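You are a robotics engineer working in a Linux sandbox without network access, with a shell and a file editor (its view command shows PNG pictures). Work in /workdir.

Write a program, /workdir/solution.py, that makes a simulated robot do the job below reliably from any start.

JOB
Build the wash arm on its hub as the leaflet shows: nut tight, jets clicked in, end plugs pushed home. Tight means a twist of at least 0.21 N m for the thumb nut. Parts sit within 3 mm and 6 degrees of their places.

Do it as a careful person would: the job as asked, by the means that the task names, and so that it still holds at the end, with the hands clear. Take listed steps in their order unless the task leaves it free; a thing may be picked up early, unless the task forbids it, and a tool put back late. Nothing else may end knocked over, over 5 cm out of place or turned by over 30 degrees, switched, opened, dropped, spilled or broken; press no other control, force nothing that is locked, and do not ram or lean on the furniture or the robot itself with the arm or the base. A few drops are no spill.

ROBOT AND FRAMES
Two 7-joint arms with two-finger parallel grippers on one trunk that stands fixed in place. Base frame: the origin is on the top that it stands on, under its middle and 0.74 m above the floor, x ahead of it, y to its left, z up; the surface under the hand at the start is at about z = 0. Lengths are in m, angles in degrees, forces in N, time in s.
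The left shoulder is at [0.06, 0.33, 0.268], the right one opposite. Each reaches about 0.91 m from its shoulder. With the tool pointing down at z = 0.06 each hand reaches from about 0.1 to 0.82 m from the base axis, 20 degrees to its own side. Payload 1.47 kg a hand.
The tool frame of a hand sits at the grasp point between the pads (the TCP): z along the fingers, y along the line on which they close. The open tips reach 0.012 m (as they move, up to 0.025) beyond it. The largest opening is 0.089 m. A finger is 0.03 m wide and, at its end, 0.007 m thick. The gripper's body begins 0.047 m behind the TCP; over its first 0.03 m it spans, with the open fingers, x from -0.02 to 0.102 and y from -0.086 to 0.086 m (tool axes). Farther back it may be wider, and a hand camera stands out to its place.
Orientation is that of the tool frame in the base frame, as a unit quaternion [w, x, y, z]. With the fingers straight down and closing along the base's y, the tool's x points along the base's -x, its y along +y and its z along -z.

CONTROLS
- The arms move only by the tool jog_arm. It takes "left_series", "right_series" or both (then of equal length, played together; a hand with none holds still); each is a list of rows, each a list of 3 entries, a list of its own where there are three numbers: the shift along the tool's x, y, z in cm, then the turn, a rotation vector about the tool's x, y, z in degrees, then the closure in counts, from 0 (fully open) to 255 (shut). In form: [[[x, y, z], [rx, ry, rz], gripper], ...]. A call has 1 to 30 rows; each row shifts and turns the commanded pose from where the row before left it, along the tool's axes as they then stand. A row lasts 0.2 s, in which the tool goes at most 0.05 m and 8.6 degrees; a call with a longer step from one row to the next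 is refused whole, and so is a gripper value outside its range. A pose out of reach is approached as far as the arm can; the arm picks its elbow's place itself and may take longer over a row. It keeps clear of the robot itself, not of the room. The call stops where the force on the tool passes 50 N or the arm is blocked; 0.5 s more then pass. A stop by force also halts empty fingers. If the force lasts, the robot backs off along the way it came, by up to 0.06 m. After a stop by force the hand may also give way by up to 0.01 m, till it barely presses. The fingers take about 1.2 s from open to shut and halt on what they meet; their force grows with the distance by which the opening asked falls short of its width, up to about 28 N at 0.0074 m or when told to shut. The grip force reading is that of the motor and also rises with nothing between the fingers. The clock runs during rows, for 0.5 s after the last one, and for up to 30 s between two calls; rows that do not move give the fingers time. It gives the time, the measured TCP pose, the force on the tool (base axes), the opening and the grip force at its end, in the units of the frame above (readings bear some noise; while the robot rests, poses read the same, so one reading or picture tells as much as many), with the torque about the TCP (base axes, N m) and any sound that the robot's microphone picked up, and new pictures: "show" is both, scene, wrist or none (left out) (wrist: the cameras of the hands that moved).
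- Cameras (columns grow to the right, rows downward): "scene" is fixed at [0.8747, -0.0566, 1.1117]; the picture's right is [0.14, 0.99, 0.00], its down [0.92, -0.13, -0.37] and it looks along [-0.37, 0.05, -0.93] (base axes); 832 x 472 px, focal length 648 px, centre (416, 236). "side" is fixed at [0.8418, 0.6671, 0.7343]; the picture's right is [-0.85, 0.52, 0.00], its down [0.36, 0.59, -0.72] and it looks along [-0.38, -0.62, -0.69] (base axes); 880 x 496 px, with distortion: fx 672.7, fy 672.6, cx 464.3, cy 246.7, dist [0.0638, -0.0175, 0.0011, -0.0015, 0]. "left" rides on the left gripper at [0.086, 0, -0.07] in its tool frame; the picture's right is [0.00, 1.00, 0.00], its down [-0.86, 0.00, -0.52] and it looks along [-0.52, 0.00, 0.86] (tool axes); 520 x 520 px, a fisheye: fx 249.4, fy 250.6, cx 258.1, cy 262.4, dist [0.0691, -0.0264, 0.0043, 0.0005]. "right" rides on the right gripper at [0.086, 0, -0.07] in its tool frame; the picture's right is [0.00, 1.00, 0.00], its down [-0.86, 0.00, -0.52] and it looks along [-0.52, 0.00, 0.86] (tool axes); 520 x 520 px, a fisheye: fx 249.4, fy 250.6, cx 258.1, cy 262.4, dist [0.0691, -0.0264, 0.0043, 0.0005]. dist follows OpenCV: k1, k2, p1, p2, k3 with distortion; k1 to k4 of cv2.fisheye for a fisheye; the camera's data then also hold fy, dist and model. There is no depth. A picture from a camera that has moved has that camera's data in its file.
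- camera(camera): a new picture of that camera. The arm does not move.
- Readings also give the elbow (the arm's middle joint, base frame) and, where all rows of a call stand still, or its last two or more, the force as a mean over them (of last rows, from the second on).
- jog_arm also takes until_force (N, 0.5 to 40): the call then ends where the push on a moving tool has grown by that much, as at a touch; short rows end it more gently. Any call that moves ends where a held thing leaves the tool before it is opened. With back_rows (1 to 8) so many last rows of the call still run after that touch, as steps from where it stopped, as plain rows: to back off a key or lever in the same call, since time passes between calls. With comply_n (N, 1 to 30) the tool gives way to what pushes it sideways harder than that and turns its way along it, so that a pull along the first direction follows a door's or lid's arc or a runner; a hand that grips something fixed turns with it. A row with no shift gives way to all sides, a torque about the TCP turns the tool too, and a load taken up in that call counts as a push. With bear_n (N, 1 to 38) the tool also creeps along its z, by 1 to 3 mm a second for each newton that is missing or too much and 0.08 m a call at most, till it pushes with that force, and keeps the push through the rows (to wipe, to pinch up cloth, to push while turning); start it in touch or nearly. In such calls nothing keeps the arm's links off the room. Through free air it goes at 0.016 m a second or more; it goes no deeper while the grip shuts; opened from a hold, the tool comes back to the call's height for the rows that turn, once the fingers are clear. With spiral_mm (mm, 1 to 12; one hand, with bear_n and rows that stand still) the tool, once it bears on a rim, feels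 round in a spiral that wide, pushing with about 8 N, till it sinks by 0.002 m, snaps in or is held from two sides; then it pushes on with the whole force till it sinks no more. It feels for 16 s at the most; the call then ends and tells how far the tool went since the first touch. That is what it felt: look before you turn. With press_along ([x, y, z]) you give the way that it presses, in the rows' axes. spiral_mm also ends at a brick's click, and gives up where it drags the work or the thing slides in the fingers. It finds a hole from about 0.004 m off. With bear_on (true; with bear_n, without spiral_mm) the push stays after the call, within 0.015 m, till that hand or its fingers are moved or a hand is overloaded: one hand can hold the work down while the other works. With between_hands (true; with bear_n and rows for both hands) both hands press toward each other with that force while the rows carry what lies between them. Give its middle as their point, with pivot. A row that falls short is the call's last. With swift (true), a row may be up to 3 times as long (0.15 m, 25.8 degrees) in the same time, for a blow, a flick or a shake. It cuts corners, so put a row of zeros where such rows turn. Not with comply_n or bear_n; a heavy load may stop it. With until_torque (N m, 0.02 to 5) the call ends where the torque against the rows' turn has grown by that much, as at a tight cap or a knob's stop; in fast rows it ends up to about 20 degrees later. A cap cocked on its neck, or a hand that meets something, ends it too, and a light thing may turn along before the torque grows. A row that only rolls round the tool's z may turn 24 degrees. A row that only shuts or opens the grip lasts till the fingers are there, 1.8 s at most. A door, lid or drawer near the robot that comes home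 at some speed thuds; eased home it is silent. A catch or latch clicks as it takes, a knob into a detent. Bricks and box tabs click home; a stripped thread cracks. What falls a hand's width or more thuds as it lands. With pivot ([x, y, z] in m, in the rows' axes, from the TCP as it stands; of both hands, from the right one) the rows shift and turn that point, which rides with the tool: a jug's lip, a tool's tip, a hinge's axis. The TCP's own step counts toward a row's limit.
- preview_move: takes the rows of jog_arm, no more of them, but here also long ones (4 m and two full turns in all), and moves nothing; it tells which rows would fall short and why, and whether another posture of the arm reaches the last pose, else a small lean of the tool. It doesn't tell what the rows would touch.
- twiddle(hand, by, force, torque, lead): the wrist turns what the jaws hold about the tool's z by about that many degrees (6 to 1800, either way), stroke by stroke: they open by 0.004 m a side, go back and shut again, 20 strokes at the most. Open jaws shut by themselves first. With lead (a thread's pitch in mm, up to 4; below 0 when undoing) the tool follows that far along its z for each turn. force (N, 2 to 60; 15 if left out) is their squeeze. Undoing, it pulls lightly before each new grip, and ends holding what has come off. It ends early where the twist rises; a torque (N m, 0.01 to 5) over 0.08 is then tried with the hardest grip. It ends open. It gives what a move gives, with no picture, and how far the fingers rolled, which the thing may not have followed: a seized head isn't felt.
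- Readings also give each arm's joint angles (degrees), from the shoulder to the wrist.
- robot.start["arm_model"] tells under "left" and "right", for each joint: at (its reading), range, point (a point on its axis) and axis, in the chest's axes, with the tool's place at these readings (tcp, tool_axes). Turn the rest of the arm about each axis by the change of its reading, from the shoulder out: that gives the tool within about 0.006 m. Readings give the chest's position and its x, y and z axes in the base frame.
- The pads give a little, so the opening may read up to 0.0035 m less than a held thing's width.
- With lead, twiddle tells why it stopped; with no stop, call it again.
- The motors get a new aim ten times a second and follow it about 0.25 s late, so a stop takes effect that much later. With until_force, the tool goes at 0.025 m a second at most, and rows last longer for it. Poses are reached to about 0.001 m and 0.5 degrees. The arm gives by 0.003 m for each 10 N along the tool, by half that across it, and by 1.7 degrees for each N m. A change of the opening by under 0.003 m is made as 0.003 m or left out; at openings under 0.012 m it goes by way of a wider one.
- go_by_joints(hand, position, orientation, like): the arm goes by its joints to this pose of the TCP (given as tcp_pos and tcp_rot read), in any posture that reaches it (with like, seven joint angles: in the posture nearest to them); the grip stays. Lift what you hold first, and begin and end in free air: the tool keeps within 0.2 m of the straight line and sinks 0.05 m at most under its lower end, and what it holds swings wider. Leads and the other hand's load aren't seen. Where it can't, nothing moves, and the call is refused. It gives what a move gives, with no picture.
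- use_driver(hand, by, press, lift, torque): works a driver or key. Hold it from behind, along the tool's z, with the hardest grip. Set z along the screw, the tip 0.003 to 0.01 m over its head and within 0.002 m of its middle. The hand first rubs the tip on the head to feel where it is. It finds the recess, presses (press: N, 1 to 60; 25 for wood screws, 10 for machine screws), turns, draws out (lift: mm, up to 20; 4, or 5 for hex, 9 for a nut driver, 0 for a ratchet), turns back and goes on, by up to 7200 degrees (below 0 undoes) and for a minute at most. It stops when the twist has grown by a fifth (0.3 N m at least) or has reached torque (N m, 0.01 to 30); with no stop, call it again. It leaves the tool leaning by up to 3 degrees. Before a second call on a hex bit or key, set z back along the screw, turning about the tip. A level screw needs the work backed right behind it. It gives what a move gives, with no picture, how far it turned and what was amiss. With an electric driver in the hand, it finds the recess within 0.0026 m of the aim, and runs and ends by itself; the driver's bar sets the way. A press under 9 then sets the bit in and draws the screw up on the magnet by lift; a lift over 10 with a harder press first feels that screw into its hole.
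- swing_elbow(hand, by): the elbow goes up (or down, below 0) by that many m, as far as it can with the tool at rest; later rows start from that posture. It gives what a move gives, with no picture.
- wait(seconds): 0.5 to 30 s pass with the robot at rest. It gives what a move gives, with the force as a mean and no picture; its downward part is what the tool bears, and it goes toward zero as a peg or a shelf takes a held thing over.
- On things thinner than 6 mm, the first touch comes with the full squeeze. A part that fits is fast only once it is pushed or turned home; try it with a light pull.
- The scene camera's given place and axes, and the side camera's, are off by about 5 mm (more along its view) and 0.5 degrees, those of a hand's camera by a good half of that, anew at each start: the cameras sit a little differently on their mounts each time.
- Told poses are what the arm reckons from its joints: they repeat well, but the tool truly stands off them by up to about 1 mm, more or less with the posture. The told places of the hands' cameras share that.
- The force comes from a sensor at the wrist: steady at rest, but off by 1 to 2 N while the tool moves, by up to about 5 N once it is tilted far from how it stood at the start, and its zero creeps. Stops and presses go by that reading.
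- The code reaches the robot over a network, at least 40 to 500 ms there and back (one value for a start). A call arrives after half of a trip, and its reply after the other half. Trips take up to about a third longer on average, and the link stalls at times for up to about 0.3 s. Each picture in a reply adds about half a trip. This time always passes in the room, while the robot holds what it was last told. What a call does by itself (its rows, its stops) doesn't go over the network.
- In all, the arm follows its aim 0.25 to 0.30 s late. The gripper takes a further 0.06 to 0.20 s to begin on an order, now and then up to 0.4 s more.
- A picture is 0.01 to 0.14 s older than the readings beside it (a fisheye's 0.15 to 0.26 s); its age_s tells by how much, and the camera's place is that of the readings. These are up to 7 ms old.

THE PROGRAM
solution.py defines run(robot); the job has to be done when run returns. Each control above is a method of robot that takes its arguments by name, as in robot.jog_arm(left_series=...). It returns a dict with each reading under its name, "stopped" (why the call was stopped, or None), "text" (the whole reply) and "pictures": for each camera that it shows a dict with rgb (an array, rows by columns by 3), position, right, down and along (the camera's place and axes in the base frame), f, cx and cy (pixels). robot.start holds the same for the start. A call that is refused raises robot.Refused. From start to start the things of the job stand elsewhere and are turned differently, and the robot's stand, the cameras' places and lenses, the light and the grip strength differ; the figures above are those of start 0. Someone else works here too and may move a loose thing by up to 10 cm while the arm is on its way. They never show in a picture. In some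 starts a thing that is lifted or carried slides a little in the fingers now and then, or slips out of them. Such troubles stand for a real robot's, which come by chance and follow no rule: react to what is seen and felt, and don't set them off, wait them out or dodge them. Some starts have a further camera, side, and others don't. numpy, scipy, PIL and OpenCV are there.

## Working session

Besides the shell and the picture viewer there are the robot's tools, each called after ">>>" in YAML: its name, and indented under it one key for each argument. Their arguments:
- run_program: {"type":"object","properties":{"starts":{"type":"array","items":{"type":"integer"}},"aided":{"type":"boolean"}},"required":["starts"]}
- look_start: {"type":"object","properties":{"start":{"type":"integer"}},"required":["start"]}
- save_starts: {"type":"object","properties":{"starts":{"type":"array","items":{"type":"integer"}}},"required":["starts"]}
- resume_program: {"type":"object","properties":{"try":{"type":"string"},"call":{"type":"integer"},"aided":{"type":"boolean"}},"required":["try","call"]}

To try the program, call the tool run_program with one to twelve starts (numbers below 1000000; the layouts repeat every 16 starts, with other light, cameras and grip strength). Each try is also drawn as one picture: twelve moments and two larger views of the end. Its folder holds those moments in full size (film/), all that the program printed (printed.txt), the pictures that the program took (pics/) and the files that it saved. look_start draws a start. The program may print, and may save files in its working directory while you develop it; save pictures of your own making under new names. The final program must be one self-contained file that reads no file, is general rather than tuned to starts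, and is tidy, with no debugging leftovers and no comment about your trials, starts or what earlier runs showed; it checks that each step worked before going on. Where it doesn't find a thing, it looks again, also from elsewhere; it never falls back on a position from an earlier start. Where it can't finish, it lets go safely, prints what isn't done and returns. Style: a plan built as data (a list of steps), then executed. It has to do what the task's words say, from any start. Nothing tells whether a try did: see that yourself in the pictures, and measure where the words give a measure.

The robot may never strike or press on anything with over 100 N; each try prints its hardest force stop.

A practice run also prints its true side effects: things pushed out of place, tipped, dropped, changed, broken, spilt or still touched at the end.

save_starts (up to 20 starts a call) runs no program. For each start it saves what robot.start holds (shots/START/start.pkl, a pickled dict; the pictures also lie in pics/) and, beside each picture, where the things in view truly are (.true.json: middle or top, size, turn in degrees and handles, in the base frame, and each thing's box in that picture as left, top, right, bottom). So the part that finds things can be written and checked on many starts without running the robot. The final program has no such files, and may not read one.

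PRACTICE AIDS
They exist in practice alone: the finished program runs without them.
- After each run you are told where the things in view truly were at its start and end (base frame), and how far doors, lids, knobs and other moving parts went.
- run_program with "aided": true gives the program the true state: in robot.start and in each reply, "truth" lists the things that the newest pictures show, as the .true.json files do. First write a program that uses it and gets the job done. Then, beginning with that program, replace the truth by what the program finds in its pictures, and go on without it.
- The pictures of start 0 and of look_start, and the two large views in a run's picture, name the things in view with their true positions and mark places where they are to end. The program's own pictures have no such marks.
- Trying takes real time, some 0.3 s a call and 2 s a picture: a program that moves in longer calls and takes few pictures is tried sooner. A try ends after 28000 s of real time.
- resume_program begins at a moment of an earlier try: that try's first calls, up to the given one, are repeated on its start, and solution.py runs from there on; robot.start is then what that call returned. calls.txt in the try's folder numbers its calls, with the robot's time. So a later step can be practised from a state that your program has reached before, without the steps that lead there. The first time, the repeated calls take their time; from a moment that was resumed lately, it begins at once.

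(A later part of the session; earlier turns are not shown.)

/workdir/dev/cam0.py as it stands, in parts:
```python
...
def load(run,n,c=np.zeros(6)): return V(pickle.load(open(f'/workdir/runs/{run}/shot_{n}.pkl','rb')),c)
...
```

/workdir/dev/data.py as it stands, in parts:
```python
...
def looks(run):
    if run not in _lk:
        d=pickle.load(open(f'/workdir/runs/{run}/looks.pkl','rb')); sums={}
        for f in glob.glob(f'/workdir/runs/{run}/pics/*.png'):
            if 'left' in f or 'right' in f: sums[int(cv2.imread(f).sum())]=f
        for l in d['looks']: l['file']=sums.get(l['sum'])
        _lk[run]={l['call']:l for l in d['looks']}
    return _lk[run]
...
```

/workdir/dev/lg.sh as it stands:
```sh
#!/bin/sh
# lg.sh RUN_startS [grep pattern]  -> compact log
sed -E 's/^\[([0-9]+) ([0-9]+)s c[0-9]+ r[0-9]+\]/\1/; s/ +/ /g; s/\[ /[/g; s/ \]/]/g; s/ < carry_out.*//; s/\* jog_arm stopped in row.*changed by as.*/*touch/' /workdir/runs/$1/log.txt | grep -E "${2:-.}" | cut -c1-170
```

```bash
cd /workdir; cat src/90_plan.py; cat src/85_skills.py
```

```text
# ---------------------------------------------------------------- the plan

@dataclass(eq=False)
class Step:
    """One step of the job; it is done while its seats are filled and, if it says so, home."""
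    name: str
    action: callable
    seats: tuple = ()
    home: bool = False

    def holds_on(self, bench):
        return all(seat in bench.short and not (self.home and bench.short[seat]) for seat in self.seats)


PLAN = [
    Step("check the hand cameras", get_ready),
    Step("find the hub and the parts", survey),
    *(Step(f"fit the {seat.name}", fit_part, (seat,)) for seat in (RING, ARM, SPACER, NUT)),
    Step("tighten the thumb nut", tighten, (NUT,), home=True),
    *(Step(f"fit the {seat.name}", fit_part, (seat,)) for seat in JET_SEATS),
    *(Step(f"click in the {seat.name}", click_in, (seat,), home=True) for seat in JET_SEATS),
    *(Step(f"fit the {seat.name}", fit_part, (seat,)) for seat in PLUG_SEATS),
    Step("push both end plugs home", push_plugs_home, tuple(PLUG_SEATS), home=True),
    Step("look the wash arm over", inspect),
    Step("draw the hands clear", park),
]
TRIES_PER_STEP = 8


def attempt(name, action, *arguments):
    """Carries an action out, and gives the setback that it met, if any."""
    try:
        action(*arguments)
    except Setback as setback:
        print(f"Could not {name}: {setback}.")
        return setback
    return None


def carry_out(bench, step, look_first):
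    if look_first and bench.hub:
        survey(bench)
    step.action(bench, *step.seats)
    for hand in bench.hands:
        leave(hand)


def run(robot):
    bench, finished, setbacks = Bench(robot), set(), Counter()
    lost = False
    while left := [step for step in PLAN if step not in finished or not step.holds_on(bench)]:
        step = left[0]
        if setbacks[step] == TRIES_PER_STEP:
            attempt("draw the hands clear", park, bench)
            print("Not done:", "; ".join(step.name for step in left[:-1]))
            return
        setback = attempt(step.name, carry_out, bench, step, lost)
        if setback:
            finished.discard(step)
            setbacks[step] += 1
            all(attempt("let go", let_go, bench) for _ in range(3))
        else:
            finished.add(step)
        lost = isinstance(setback, Lost) or setback and setbacks[step] % 3 == 0
    print("The wash arm is built.")
# ---------------------------------------------------------------- handling the parts

NUT_TORQUE, NUT_LEAD = 0.33, 1.25


def close_on(hand, name):
    """Goes to the end of the hand's route and shuts the fingers on what is there."""
    if hand.feel(hand.route.tool, 4) > 3 * MM:
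        raise Setback(f"the fingers met something on their way to the {name}")
    hand.open_to(0)
    if hand.opening < 5 * MM:
        raise Setback(f"the fingers missed the {name}")


def take(bench, part, plan):
    """Picks a loose part up by the route that plan gives, and gives the hand."""
    hand = approach(bench, plan, lambda hand, views: sight_part(bench, part, views))
    hand.taking_route = hand.route
    close_on(hand, part.kind)
    held = inverse(hand.pose) @ tidied(part)
    bench.things.remove(part)
    hand.load = part.at(moved(held, -held[1, 3] * Y))
    leave(hand)
    return hand


def release(hand):
    """Lets go, draws back, and gives the views from there and from the route's lookout."""
    lookout = hand.route.lookout
    hand.open_to(max(hand.route.opening, hand.opening + 4 * MM))
    close = hand.look(drawn_back(hand))
    leave(hand)
    return [close, hand.look(lookout)]


def lay_down(bench, route):
    hand = start_on(bench, route)
    hand.settle(route.hover)
    hand.feel(moved(route.tool, -3 * MM * Z), 3)
    part = carried(hand.pose, hand.load)[0]
    bench.last_seen[part.kind] = part.place
    bench.things.append(part)
    sight_part(bench, part, release(hand))


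def pass_over(bench, giver):
    """Passes a nut that is held by its collar to the other hand, which takes its head; gives that hand."""
    taker = bench.other(giver)
    for hand in (giver, taker):
        start_on(bench, plan_meeting(bench, hand, hand.load))
        hand.move(hand.route.hover)
        hand.settle(hand.route.tool)
    taker.feel(giver.pose @ shift(giver.load.place[0], 0, 2 * tip_reach(NUT_WIDTH) + 3.5 * MM) @ turn(X, 180), 4)
    taker.open_to(0)
    if abs(taker.opening - NUT_WIDTH) > 4 * MM:
        raise Setback("the other hand missed the nut")
    taker.load = carried(inverse(taker.pose) @ giver.pose, giver.load)[0]
    giver.open_to(giver.route.opening)
    for hand in (giver, taker):
        leave(hand)
    return taker


def regrip(bench, part):
    """Lays an awkward part on a free spot: more handily if it can be held squarely, else as it comes."""
    def doubt(route):
        return bench.failures(route) + (not is_fair(route)) / 2 if route else np.inf

    squarely = doubt(plan_regrip(bench, part)) <= doubt(plan_pinch(bench, part))
    hand = take(bench, part, partial(plan_regrip if squarely else plan_pinch, bench, part))
    bench.failed_routes.append(hand.taking_route)
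    lay_down(bench, (plan_laying if squarely else plan_setting_aside)(bench, hand, hand.load, part.place))


def swing(bench, degrees):
    hand = approach(bench, lambda: plan_swing(bench, degrees), lambda hand, views: sight_hub(bench, views))
    close_on(hand, "boss")
    hand.move(turned(hand.aim, Z, degrees))
    bench.hub = bench.swung(degrees).hub
    hand.open_to(hand.route.opening)
    leave(hand)


def swing_until(bench, feasible):
    """Turns the wash arm on its hub by the least angle that makes something feasible; False if none does."""
    if ARM not in bench.short:
        return False
    works = lru_cache(None)(lambda degrees: bool(feasible(bench.swung(degrees))))
    for margin, degrees in product((10, 0), sorted(range(-180, 181, 10), key=abs)[1:]):
        if all(works((degrees + error) % 360) for error in (0, -margin, margin)) and swings_freely(bench, degrees):
            strokes = 1 if plan_swing(bench, 1.1 * degrees) else 2
            for _ in range(strokes):
                swing(bench, degrees / strokes)
            return True
    return False


def covers(bench, part):
    return overhang(bench.seated(ARM), [part]) > 0.25


def fetch(bench, seat):
    """Takes a part for the seat so that it can be seated, and gives the hand."""
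    seen_closely = []
    for care in (1, 1, 1, 1, 0.6, 0.6, 0, 0):
        parts = sorted(bench.known(seat.kind) or seek(bench, seat.kind), key=lambda part: -tilt(tidied(part)))
        handy = [part for part in parts if lies_handily(bench, part)]
        for part in handy:
            if can_fetch(bench, part, seat, care):
                hand = take(bench, part, lambda: plan_fetch(bench, part, seat))
                if abs(hand.opening - hand.taking_route.width) > 4 * MM:
                    raise Setback(f"the {part.kind} sits askew in the fingers")
                hand.load.pose = pointed(hand.load.pose, unit(hand.load.pose[:3, 2] * (1, 0, 1)))
                return hand
        if parts[0] not in seen_closely:
            seen_closely.append(parts[0])
            sight_part(bench, parts[0], views_of(bench, parts[0].place, 0.07))
        elif seat is NUT and tilt(parts[0].pose) > 135 and plan_by_collar(bench, parts[0]):
            hand = pass_over(bench, take(bench, parts[0], lambda: plan_by_collar(bench, parts[0])))
            if plan_seating(bench, hand, hand.load, seat):
                return hand
            lay_down(bench, plan_laying(bench, hand, hand.load, origin(hand.pose)))
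        elif handy:
            if not swing_until(bench, lambda swung: is_fair(plan_fetch(swung, handy[0], seat), care)):
                regrip(bench, handy[0])
        elif not (covers(bench, parts[0]) and swing_until(bench, lambda swung: not covers(swung, parts[0]))):
            regrip(bench, parts[0])
    raise Setback(f"the {seat.kind} cannot be taken the right way")


def next_try(offsets, misses):
    """Of the offsets from where the mouth was seen, the index of the likeliest one after these misses."""
    chances = np.exp(-length(offsets) / (1.0 * MM))
    for miss in misses:
        chances *= 1 - 0.98 * np.exp(-(length(offsets - miss) / (0.9 * MM)) ** 2)
    return chances.argmax()


def entry_to(bench, hand, seat):
    """The tool pose at which the held part meets the mouth of its seat."""
    held = hand.pose @ hand.load.pose
    goal = min(seat_poses(bench, seat), key=lambda pose: apart(pose, held)[1])
    return goal @ shift(z=seat.mouth - seat.loose) @ inverse(hand.load.pose)


def lower_in(bench, hand, seat):
    """Lowers the held part into its seat as far as it goes lightly.

    Where it meets the rim, it is lifted and tried close by. At a shallow seat the first try is
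    on the rim on purpose, so that sinking in can be told from the play of the parts.
    """
    def probe(reach, force):
        hand.feel(moved(entry, -(rim + reach) * Z), force)
        return seen[2] - hand.pose[2, 3] - rim

    sink, play = seat.mouth - seat.loose, 0.5 * MM + 0.02 * abs(seat.pose[0, 3])
    misses, seen, touch = [], np.zeros(3), None
    for _ in range(18):
        entry = entry_to(bench, hand, seat)
        misses, seen = misses * int(length(level(origin(entry) - seen)) < 1.5 * MM), origin(entry)
        offsets = (hand.snapped(seen + grid(4 * MM, 0.5 * MM)) - seen) * (1, 1, 0)
        on_purpose, rim = (seat.rim, 0.0) if touch is None else (False, seen[2] - touch)
        misses.append(bench.hub.pose[:3, :3] @ seat.rim if on_purpose else offsets[next_try(offsets, misses)])
        entry = moved(entry, misses[-1])
        hand.move(moved(entry, max(3 * MM, hand.aim[2, 3] - seen[2]) * Z))
        depth = probe(12 * MM, 3) if on_purpose else probe(5 * MM, 8)
        if depth > 2 * MM and not on_purpose:
            depth = probe(sink + 6 * MM, 10)
        if depth > sink + 4 * MM:
            raise Lost(f"the {seat.name} meets nothing at its place")
        if depth > max(sink / 2, sink - 6 * MM) and not on_purpose:
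            bench.short[seat] = seat.loose
            return
        touch, surprise = hand.pose[2, 3] if seat.rim else None, rim + depth - play
        sight_seat(bench, seat, hand.look(moved(entry, (5 * MM - min(surprise, 0)) * Z)))
        if MM < abs(surprise) < 10 * MM:
            hand.load.pose = moved(hand.load.pose, surprise * hand.load.pose[:3, 2])
        sight_load(hand, felt=True)
    raise Setback(f"the {seat.name} does not go in")


def feed_in(bench, hand, seat):
    """Feels the held plug into the tube and pushes it on until it holds."""
    for aside, up in ((0, 0), (0, 0), (3, 1), (-3, -1)):
        entry, outward = entry_to(bench, hand, seat), bench.seated(seat).pose[:3, 2]
        hand.move(moved(entry, (5 * outward + aside * np.cross(Z, outward) + up * Z) * MM))
        hand.tare()
        hand.jog([hand.aim] * 10, may_stop=True, bear_n=16, spiral_mm=4, press_along=(-outward @ hand.aim[:3, :3]).tolist())
        depth = (origin(entry) - origin(hand.pose)) @ outward
        ease_off([hand])
        if depth > 5 * MM:
            bench.short[seat] = max(seat.loose, seat.mouth - depth)
            return
        sight_seat(bench, seat, hand.look(moved(entry, 0.012 * outward)))
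        sight_load(hand)
    raise Setback(f"the {seat.name} does not go in")


def seat_part(bench, hand, seat):
    """Brings the held part to its seat and leaves it there; gives the views on drawing back.

    For a plug the other hand holds the wash arm still meanwhile.
    """
    def plan():
        return plan_seating(bench, hand, hand.load, seat, 2 * MM)

    def refresh(hand, views):
        sight_hub(bench, views)
        sight_seat(bench, seat, views[-1])
        sight_load(hand)
        bench.last_seen[seat.kind] = origin(hand.pose)

    helper = None
    if seat in PLUG_SEATS:
        start_on(bench, plan())
        helper = approach(bench, lambda: plan_steadying(bench, seat, hand.route), lambda hand, views: sight_hub(bench, views))
        close_on(helper, "wash arm")
    approach(bench, plan, refresh)
    (feed_in if helper else lower_in)(bench, hand, seat)
    if seat is ARM:
        place_hub(bench, carried(hand.pose, hand.load)[0])
    views = release(hand)
    if helper:
        helper.open_to(helper.route.opening)
        leave(helper)
    sight_hub(bench, views)
    return views


def fit_part(bench, seat):
    """Fetches a part, sets it in its seat and makes sure that it sits there."""
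    confirm(bench, seat, [] if seat in bench.short else seat_part(bench, fetch(bench, seat), seat))


def tighten(bench, seat):
    """Runs the nut down and twists it tight; if it binds before it is down, it is run back for a new start."""
    def refresh(hand, views):
        sight_hub(bench, views)
        sight_seat(bench, seat, views[-1])

    def comes_tight(degrees):
        reply = hand.call("twiddle", may_stop=True, hand=hand.side, by=degrees, force=25, torque=NUT_TORQUE,
                          lead=float(np.copysign(NUT_LEAD, degrees)))
        run_down = np.copysign(reply["fingers rolled"], degrees) / 360 * NUT_LEAD * MM
        bench.short[seat] = np.clip(bench.short[seat] - run_down, 0.1 * MM, seat.loose)
        return "torque asked" in (reply["stopped"] or "")

    hand = approach(bench, lambda: plan_from_above(bench, bench.seated(seat).place - 3 * MM * Z, NUT_WIDTH, seat), refresh)
    if hand.feel(hand.route.tool, 4) > 3 * MM:
        raise Setback("the fingers met something on their way to the nut")
    tight = any(comes_tight(1080) for _ in range(4))
    if tight and bench.short[seat] > 2.5 * MM:
        comes_tight(-round((seat.loose - bench.short[seat]) / (NUT_LEAD * MM) * 360) - 180)
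        raise Setback("the nut binds before it is down")
    confirm(bench, seat, release(hand))
    if not tight:
        raise Setback("the nut does not come tight")
    bench.short[seat] = 0.0


def click_in(bench, seat):
    """Presses a jet down with the shut fingers, leaning toward the hub so that the hub does not tip."""
    hand = approach(bench, lambda: plan_from_above(bench, bench.seated(seat).place + 13 * MM * Z, 0),
                    lambda hand, views: sight_hub(bench, views))
    hand.tare()
    if not 2 * MM < hand.feel(moved(hand.route.tool, -12 * MM * Z), 4) < 18 * MM:
        leave(hand)
        confirm(bench, seat, [])
        raise Setback(f"the fingers did not meet the {seat.name}")
    if not press(hand, unit(1.8 * level(bench.hub.place - bench.seated(seat).place) - Z), 0.018):
        raise Setback(f"the {seat.name} gave way without a click")
    bench.short[seat] = 0.0


def touch_end(bench, seat, plan):
    """Sets a hand's shut fingers against the plug in a seat, and gives the hand."""
    hand = approach(bench, plan, lambda hand, views: sight_hub(bench, views))
    hand.tare()
    hand.feel(moved(hand.route.tool, -7 * MM * bench.seated(seat).pose[:3, 2]), 2.5)
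    return hand


def push_plugs_home(bench, *seats):
    """Squeezes the wash arm lengthwise between both hands, one on each plug."""
    for care in (1, 0):
        if is_fair(plan_both_pushes(bench), care) or swing_until(bench, lambda swung: is_fair(plan_both_pushes(swung), care)):
            break
    first = touch_end(bench, seats[0], lambda: plan_both_pushes(bench))
    touch_end(bench, seats[1], lambda: plan_end_push(bench, bench.other(first), seats[1]))
    if not squeeze(*bench.hands, sum(map(bench.short.get, seats)) + 0.03):
        inspect(bench)
        raise Setback("the push met no firm stop")
    bench.short.update(dict.fromkeys(seats, 0.0))


def inspect(bench):
    """Looks along the finished wash arm for every part that can be seen on it."""
    for hand in bench.hands:
        leave(hand)
    for side in (0, 1):
        views = views_of(bench, bench.seated(JET_SEATS[2 + side]).place, 0.15)
        sight_hub(bench, views)
        for seat in [NUT] + (JET_SEATS + PLUG_SEATS)[side::2]:
            confirm(bench, seat, views)


def let_go(bench):
    """Frees both hands from whatever they are at, and lays down what they hold."""
    for hand in bench.hands:
        if hand.route:
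            bench.failed_routes.append(hand.route)
            if not hand.load:
                hand.open_to(hand.route.opening)
    for hand in bench.hands:
        leave(hand)
    for hand in bench.hands:
        if hand.load:
            aside = hand.load.kind != "arm" and plan_setting_aside(bench, hand, hand.load, origin(hand.pose))
            lay_down(bench, aside or hand.taking_route)
```

```bash
cd /workdir; export OMP_NUM_THREADS=1 OPENBLAS_NUM_THREADS=1; python3 - <<'E'
import pickle
D=pickle.load(open('runs/028_start92/looks.pkl','rb'))['looks']
T=[(l['call'],t['name'],t['centre']) for l in D for t in l['truth'] if 'hub' in t['name']]
import numpy as np
ch=[T[0]]+[b for a,b in zip(T,T[1:]) if np.abs(np.array(a[2])-b[2]).max()>0.0015]
print(ch)
E
dev/lg.sh 028_start92 'STEP|SETBACK|Could|step' | head -60; cat dev/log.py | head -80; cat tmp/opt.py
```

```text
[(3, 'wash arm hub', [0.432, -0.05, 0.047]), (51, 'wash arm hub', [0.376, -0.114, 0.047])]
0 STEP check the hand cameras
15 STEP find the hub and the parts
28 STEP fit the bearing ring
72 STEP fit the wash arm
94 STEP fit the brass spacer
138 STEP fit the thumb nut
159 STEP tighten the thumb nut
169 STEP fit the inner jet on the first side
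191 STEP fit the inner jet on the second side
212 STEP fit the middle jet on the first side
264 STEP fit the middle jet on the second side
276 SETBACK no hand can get there < start_on < approach < take < fetch < fit_part
276 STEP fit the middle jet on the second side
285 SETBACK no hand can get there < start_on < approach < take < fetch < fit_part
285 STEP fit the middle jet on the second side
316 STEP fit the outer jet on the first side
363 STEP fit the outer jet on the second side
412 STEP click in the inner jet on the first side
430 STEP click in the inner jet on the second side
443 STEP click in the middle jet on the first side
457 STEP click in the middle jet on the second side
469 STEP click in the outer jet on the first side
487 STEP click in the outer jet on the second side
503 STEP fit the first end plug
539 STEP fit the second end plug
593 STEP push both end plugs home
620 STEP look the wash arm over
629 STEP draw the hands clear


# ======== development logging (not part of the final program)
import time as _t, pickle as _p, traceback as _tb
np.set_printoptions(precision=1, suppress=True, linewidth=200)
_K={'wash arm hub':'hub','wash arm':'arm','bearing ring':'ring','brass spacer':'spacer','thumb nut':'nut','red jet':'red jet','blue jet':'blue jet','end plug':'plug','green drying board':'board','yellow drying board':'rest','white serving board':'tray','wash arm leaflet':'leaflet'}
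class _G: truth=[]; clock=0; calls=0; looks=[]; bench=None; f=open('log.txt','w'); t0=_t.time(); states={}; stop_after=None; limit=1e9
class _Stop(Exception): pass
def L(*a): print(f'[{_G.calls} {_G.clock:.0f}s c{_t.process_time():.0f} r{_t.time()-_G.t0:.0f}]',*a,file=_G.f,flush=True)
def _err(th):
    T=[t for t in _G.truth if _K.get(t['name'])==th.kind]
    s=f'{th.kind} {th.place/MM} t{tilt(th.pose):.0f} h{heading(th.pose[:3,0 if th.kind not in SMALL_PARTS else 2]):.1f} s{th.score:.2f}'
    if not T: return s
    t=min(T,key=lambda t:length(np.array(t['centre'])-th.place)); e=(th.place-t['centre'])/MM
    return s+f' ERR{e[:2] if th.kind in TOPS else e} (t{t["tilt"]} y{t["yaw"]})'
def _th(t): return t and (t.kind,t.pose.copy(),t.score)
def _state(b): return dict(hub=_th(b.hub),things=[_th(t) for t in b.things],short={s.name:v for s,v in b.short.items()},mounts=[h.mount for h in b.hands],closures=[h.closure for h in b.hands],last_seen=dict(b.last_seen))
def _wrap(name,before=None,after=None,owner=None):
    f=getattr(owner,name) if owner else globals()[name]
    def g(*a,**k):
        if before: before(*a,**k)
        r=f(*a,**k)
        if after: after(r,*a,**k)
        return r
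    setattr(owner,name,g) if owner else globals().__setitem__(name,g)
class _Robot:
    def __init__(s,r): s._r=r; s.start=r.start; s.Refused=r.Refused
    def __getattr__(s,n):
        def f(**k):
            if _t.time()-_G.t0>_G.limit: raise _Stop()
            _G.calls+=1; r=getattr(s._r,n)(**k); _G.clock=r.get('clock',_G.clock)
            if r.get('truth') and r.get('pictures'): _G.truth=r['truth']
            x=' | '.join(l[:110] for l in r['text'].split('\n') if l.startswith(('heard','stopped','fingers')) )
            if r['stopped'] or x: L('    *',n,str(r['stopped'])[:70],x if not x.startswith('stopped') else '')
            return r
        return f
def _looked(v,h,target):
    d={k:x for k,x in h.picture.items() if k!='rgb'}
    _G.looks.append(dict(call=_G.calls,side=h.side,pic=d,sum=int(np.asarray(h.picture['rgb']).sum()),pose=v.pose,tool=v.pose@inverse(h.mount),opening=h.opening,load=_th(h.load),truth=_G.truth,state=_state(_G.bench)))
_wrap('look',after=_looked,owner=Hand)
_G.full=open('full.txt','w')
def _called(r,h,control,end=None,may_stop=False,**k):
    x=' | '.join(l[:260] for l in r['text'].split('\n') if l and not l.startswith(('left_','right_','left joints','right joints','clock','chest','picture','truth','truly')))
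    _G.text=x
    print(_G.calls,h.side[0],control,{a:(len(v) if 'series' in a else v) for a,v in k.items() if a not in('hand','position','like','orientation')},origin(h.pose)/MM,'E',(origin(h.pose)-origin(h.aim if end is None else end))/MM,f'{apart(h.pose,h.aim)[1]:.1f}','F',h.force,'q',np.degrees(h.posture).round().astype(int),x,file=_G.full,flush=True)
_wrap('call',after=_called,owner=Hand)
_wrap('__init__',after=lambda r,b,robot:setattr(_G,'bench',b),owner=Bench)
_wrap('feel',after=lambda r,h,t,f:L(f'   feel {f} short {r/MM:.1f} F{h.force}'),owner=Hand)
_wrap('calibrate_mount',after=lambda r,p:L('  mount',(origin(r[0])-origin(NOMINAL_MOUNT))/MM,f'{r[1]:.2f}'))
_wrap('survey',after=lambda r,b:[L('  ',_err(t)) for t in [b.hub]+b.things])
_wrap('start_on',before=lambda b,r:r and L(f'  route {r.hand.side} {origin(r.tool)/MM} z{r.tool[:3,2]} cam{heading(r.tool[:3,0]):.0f} w{r.width/MM:.0f} o{r.opening/MM:.0f} cost{r.cost:.1f} q{np.degrees(r.posture).round().astype(int)}'))
_wrap('sight_part',after=lambda r,b,p,v:L('   part',_err(p)))
_wrap('place_hub',after=lambda r,b,f:L('   hub',_err(f)))
_wrap('sight_load',after=lambda r,h,**k:L(f'   load {h.load.place/MM} ax{100*h.load.pose[:3,2]}',_err(carried(h.pose,h.load)[0])))
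_wrap('take',after=lambda h,*a:L(f'   took w{h.opening/MM:.1f} (plan {h.taking_route.width/MM:.1f}) load {h.load.place/MM} ax{100*h.load.pose[:3,2]}'))
_wrap('next_try',after=lambda i,o,m:L(f'   try {len(m)} {o[i]/MM}'))
_wrap('squeeze',after=lambda r,*a:L('   squeezed',r))
_wrap('jog_together',after=lambda r,hs,*t,**k:L('    push',*[f'{origin(h.pose)/MM} F{h.force}' for h in hs]))
_wrap('feed_in',after=lambda r,b,h,s:L(f'   inserted short {b.short[s]/MM:.1f}'))
_wrap('press',after=lambda r,*a:L('   pressed',r))
def _sits(r,b,seat,v): L('   sits',seat.name,r,_err(b.seated(seat)),f'{_G.rated.score:.2f} short {b.short[seat]/MM:.1f}')
_wrap('rated',after=lambda r,*a:setattr(_G,'rated',r))
_wrap('sits_in',after=_sits)
for _n in('regrip','swing_until','seek','find_rotor','pass_over','lay_down','let_go'): _wrap(_n,before=(lambda n:lambda *a:L('  >',n))(_n))
def _step(b,step,*a):
    if _G.stop_after and _G.stop_after in step.name: raise _Stop()
    L('STEP',step.name); _G.states[_G.calls]=(step.name,_state(b))
_wrap('carry_out',before=_step)
_init=Setback.__init__
def _sb(s,m): _init(s,m); L('SETBACK',m,'<',' < '.join(f.name for f in _tb.extract_stack()[-2:-12:-1] if f.name!='g'))
Setback.__init__=_sb
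_run=run
def run(robot):
    try: _run(_Robot(robot))
    except _Stop: pass
    except Exception: L(_tb.format_exc()); print(_tb.format_exc()[-200:])
    import resource; L('END rss',resource.getrusage(0).ru_maxrss//1024); print(f'calls {_G.calls} clock {_G.clock:.0f} cpu {_t.process_time():.0f} real {_t.time()-_G.t0:.0f}')
    _p.dump(dict(looks=_G.looks,states=_G.states),open('looks.pkl','wb'))
_G.limit=8000
```

```bash
cd /workdir; dev/lg.sh 028_start92 | awk '($1>=40 && $1<=72) || ($1>=262 && $1<=300)'; sed -n '44,54p' runs/028_start92/full.txt | cut -c1-200
```

```text
40 part ring [461.7 134.5 13.7] t38 h-91.1 s1.47 ERR[-0.3 1.5 -0.3] (t39 y71.0)
42 feel 4 short 0.4 F[-0.1 0.6 -0.5]
44 took w34.7 (plan 35.6) load [-8.7 0. 16.8] ax[49.7 -0.4 -86.7]
44 > lay_down
44 route left [521.6 55.3 30.8] z[0. -0.5 -0.9] cam-90 w36 o50 cost0.5 q[16 17 -5 114 41 51 -106]
47 feel 3 short 0.7 F[-0.1 -0.2 0.5]
51 part ring [521.4 54. 4.4] t0 h-14.0 s1.32 ERR[-1.6 -0. -0.6] (t0 y74.0)
51 route left [521.4 54. 25.9] z[-0. 0. -1.] cam-100 w36 o50 cost0.5 q[27 7 0 124 0 49 -73]
54 part ring [521. 55.4 4.4] t0 h-36.8 s1.36 ERR[-2. 1.4 -0.6] (t0 y74.0)
55 part ring [521.7 54.1 4.3] t0 h29.1 s1.25 ERR[-1.3 0.1 -0.7] (t0 y74.0)
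57 feel 4 short 0.4 F[-0.4 0.5 -0.3]
59 took w35.5 (plan 35.6) load [-0.1 0. 21.3] ax[0.2 0.4 -100.]
59 route left [419. -59.2 57.8] z[-0. -0. -1.] cam-100 w36 o50 cost0.1 q[42 16 -2 104 1 59 -61]
61 hub hub [376.3 -111.4 -0.] t0 h-0.0 s0.58 ERR[0.3 2.6] (t0 y-134.0)
61 hub hub [376.5 -111.6 -0.] t0 h-0.0 s0.58 ERR[0.5 2.4] (t0 y-134.0)
61 load [0.1 -0. 21.3] ax[0.5 -0. -100.] ring [476.9 -18.7 159.6] t0 h-87.1 s0.54 ERR[-0.1 0.3 -0.4] (t0 y74.0)
61 route left [376.6 -111.3 57.8] z[-0. -0. -1.] cam-100 w36 o50 cost0.1 q[48 17 -2 103 1 60 -54]
63 hub hub [376.2 -111.7 -0.] t0 h-0.0 s0.57 ERR[0.2 2.3] (t0 y-134.0)
63 hub hub [376.5 -111.7 -0.] t0 h-0.0 s0.55 ERR[0.5 2.3] (t0 y-134.0)
63 load [0.1 -0. 21.3] ax[0.8 -0. -100.] ring [434.8 -70.7 159.7] t0 h-103.2 s0.64 ERR[-0.2 0.3 -0.3] (t0 y74.0)
64 hub hub [376. -111.8 -0.] t0 h-0.0 s0.60 ERR[0. 2.2] (t0 y-134.0)
64 hub hub [376.1 -112.1 -0.] t0 h-0.0 s0.60 ERR[0.1 1.9] (t0 y-134.0)
64 load [-0. -0.1 21.3] ax[0.5 -0. -100.] ring [376.3 -111.7 109.2] t0 h-108.3 s0.59 ERR[-0.7 0.3 0.2] (t0 y74.0)
65 try 0 [-0.5 0.5 -0.]
67 feel 8 short 1.1 F[0.4 -1.3 0.2]
68 *touch
68 feel 10 short 5.9 F[0.2 -0.8 0.7]
72 hub hub [376. -112.1 -0.] t0 h-0.0 s0.59 ERR[0. 1.9] (t0 y-134.0)
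72 sits bearing ring True ring [376. -112.1 34.5] t0 h0.0 s0.00 ERR[0. 0.9 -0.5] (t0 y74.0) 1.13 short 0.0
72 STEP fit the wash arm
72 route right [523.7 -412.2 42.4] z[-0. -0. -1.] cam-78 w42 o56 cost1.0 q[-4 12 1 117 0 50 75]
264 hub rotor [375.9 -113.6 -0.] t0 h-60.5 s0.60
264 sits middle jet on the first side True blue jet [419.7 -191.1 70.] t0 h0.0 s0.00 ERR[-0.3 -1.1 0.] (t0 y-138.0) 1.97 short 1.0
264 STEP fit the middle jet on the second side
264 route left [557.3 327.2 70.] z[0. -0. -1.] cam0 w75 o89 cost0.6 q[39 2 -33 128 2 50 5]
272 part blue jet [587.9 327.1 7.9] t90 h37.8 s1.93 ERR[-1.1 0.1 -0.1] (t90 y36.0)
272 route left [599.8 336.4 29.7] z[-0.1 -0.1 -1.] cam38 w16 o30 cost3.1 q[32 14 -38 117 14 58 24]
276 part blue jet [588. 327.8 7.9] t90 h37.8 s1.93 ERR[-1. 0.8 -0.1] (t90 y36.0)
276 SETBACK no hand can get there < start_on < approach < take < fetch < fit_part
276 > let_go
276 STEP fit the middle jet on the second side
276 route left [558. 327.8 70.] z[0. -0. -1.] cam0 w75 o89 cost0.3 q[39 3 -33 128 2 50 5]
281 part blue jet [587.9 327.5 7.8] t90 h37.8 s1.90 ERR[-1.1 0.5 -0.2] (t90 y36.0)
281 route left [599.8 336.8 29.7] z[-0.1 -0.1 -1.] cam38 w16 o30 cost3.1 q[50 34 -55 100 34 68 21]
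285 part blue jet [588.5 327.2 7.8] t90 h37.8 s1.89 ERR[-0.5 0.2 -0.2] (t90 y36.0)
285 SETBACK no hand can get there < start_on < approach < take < fetch < fit_part
285 > let_go
285 STEP fit the middle jet on the second side
285 route left [558.5 327.2 70.] z[0. -0. -1.] cam0 w75 o89 cost0.3 q[39 3 -33 128 2 50 5]
290 part blue jet [587.9 327.5 7.8] t90 h37.8 s1.95 ERR[-1.1 0.5 -0.2] (t90 y36.0)
290 route left [599.8 336.8 29.6] z[-0.1 -0.1 -1.] cam38 w16 o30 cost3.1 q[50 34 -55 100 34 68 21]
294 part blue jet [588.2 327.2 7.8] t90 h37.8 s1.90 ERR[-0.8 0.2 -0.2] (t90 y36.0)
295 part blue jet [588.5 327.5 7.7] t90 h37.8 s1.99 ERR[-0.5 0.5 -0.3] (t90 y36.0)
297 feel 4 short 0.5 F[0.1 0.8 -1.]
299 took w16.0 (plan 16.0) load [-12.8 0. 18.2] ax[100. -0.2 0.4]
299 route left [345.1 -23.4 84.7] z[-0.7 -0.7 0.] cam44 w16 o30 cost3.0 q[39 40 -34 112 68 124 -160]
44 l jog_arm {'left_series': 7} [460.8 118.6 144.4] E [-0.6  0.1  0. ] 0.3 F [-0.1  0.4 -0.8] q [ 26   6   5 124  -9  54 -55] 
45 l go_by_joints {} [571.6 139.5 142.1] E [ 0.2  0.2 -0.3] 0.3 F [-0.1  0.   0.5] q [  17   17   -6  114   42   51 -107] 
46 l jog_arm {'left_series': 6} [521.   55.3  60.8] E [-0.6 -0.  -0. ] 0.1 F [0.1 0.1 0.4] q [  23   23    2  121   52   34 -109] 
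47 l jog_arm {'left_series': 9, 'until_force': 3} [521.1  55.   27.6] E [-0.5 -0.3 -0.2] 0.1 F [-0.1 -0.2  0.5] q [  22   27    3  120   56   31 -114] 
48 l jog_arm {'left_series': 1} [520.8  54.7  28.4] E [-0.8 -0.6  0.6] 0.1 F [-0.1 -0.1  0.3] q [  22   27    3  120   55   31 -114] 
49 l jog_arm {'left_series': 4, 'show': 'wrist'} [521.1  55.2  60.6] E [-0.5 -0.1 -0.2] 0.1 F [-0.1  0.1  0.7] q [  22   23    2  121   52   34 -109] 
50 l jog_arm {'left_series': 4} [521.2  55.7 142.6] E [-0.4  0.4  0.2] 0.1 F [-0.1 -0.1  0.5] q [ 23  13   0 121  43  42 -98] 
51 l jog_arm {'left_series': 6, 'show': 'wrist'} [571.2 139.3 142.4] E [-0.2  0.  -0. ] 0.1 F [-0.2 -0.1  0.8] q [  15   17   -4  114   41   50 -106] 
52 l jog_arm {'left_series': 1} [571.1 139.1 142.4] E [-0.3 -0.2 -0. ] 0.1 F [-0.2  0.1  0.6] q [  15   17   -4  114   41   50 -106] 
53 l go_by_joints {} [481.  112.  138.6] E [0.2 0.1 0.7] 0.2 F [ 0.   0.3 -0.2] q [ 31   7  -4 124   1  49 -73] 
54 l jog_arm {'left_series': 3, 'show': 'wrist'} [480.5 111.6 138.1] E [-0.3 -0.3  0.2] 0.2 F [-0.2  0.2 -0.4] q [ 31   7  -4 124   1  49 -73] 
```

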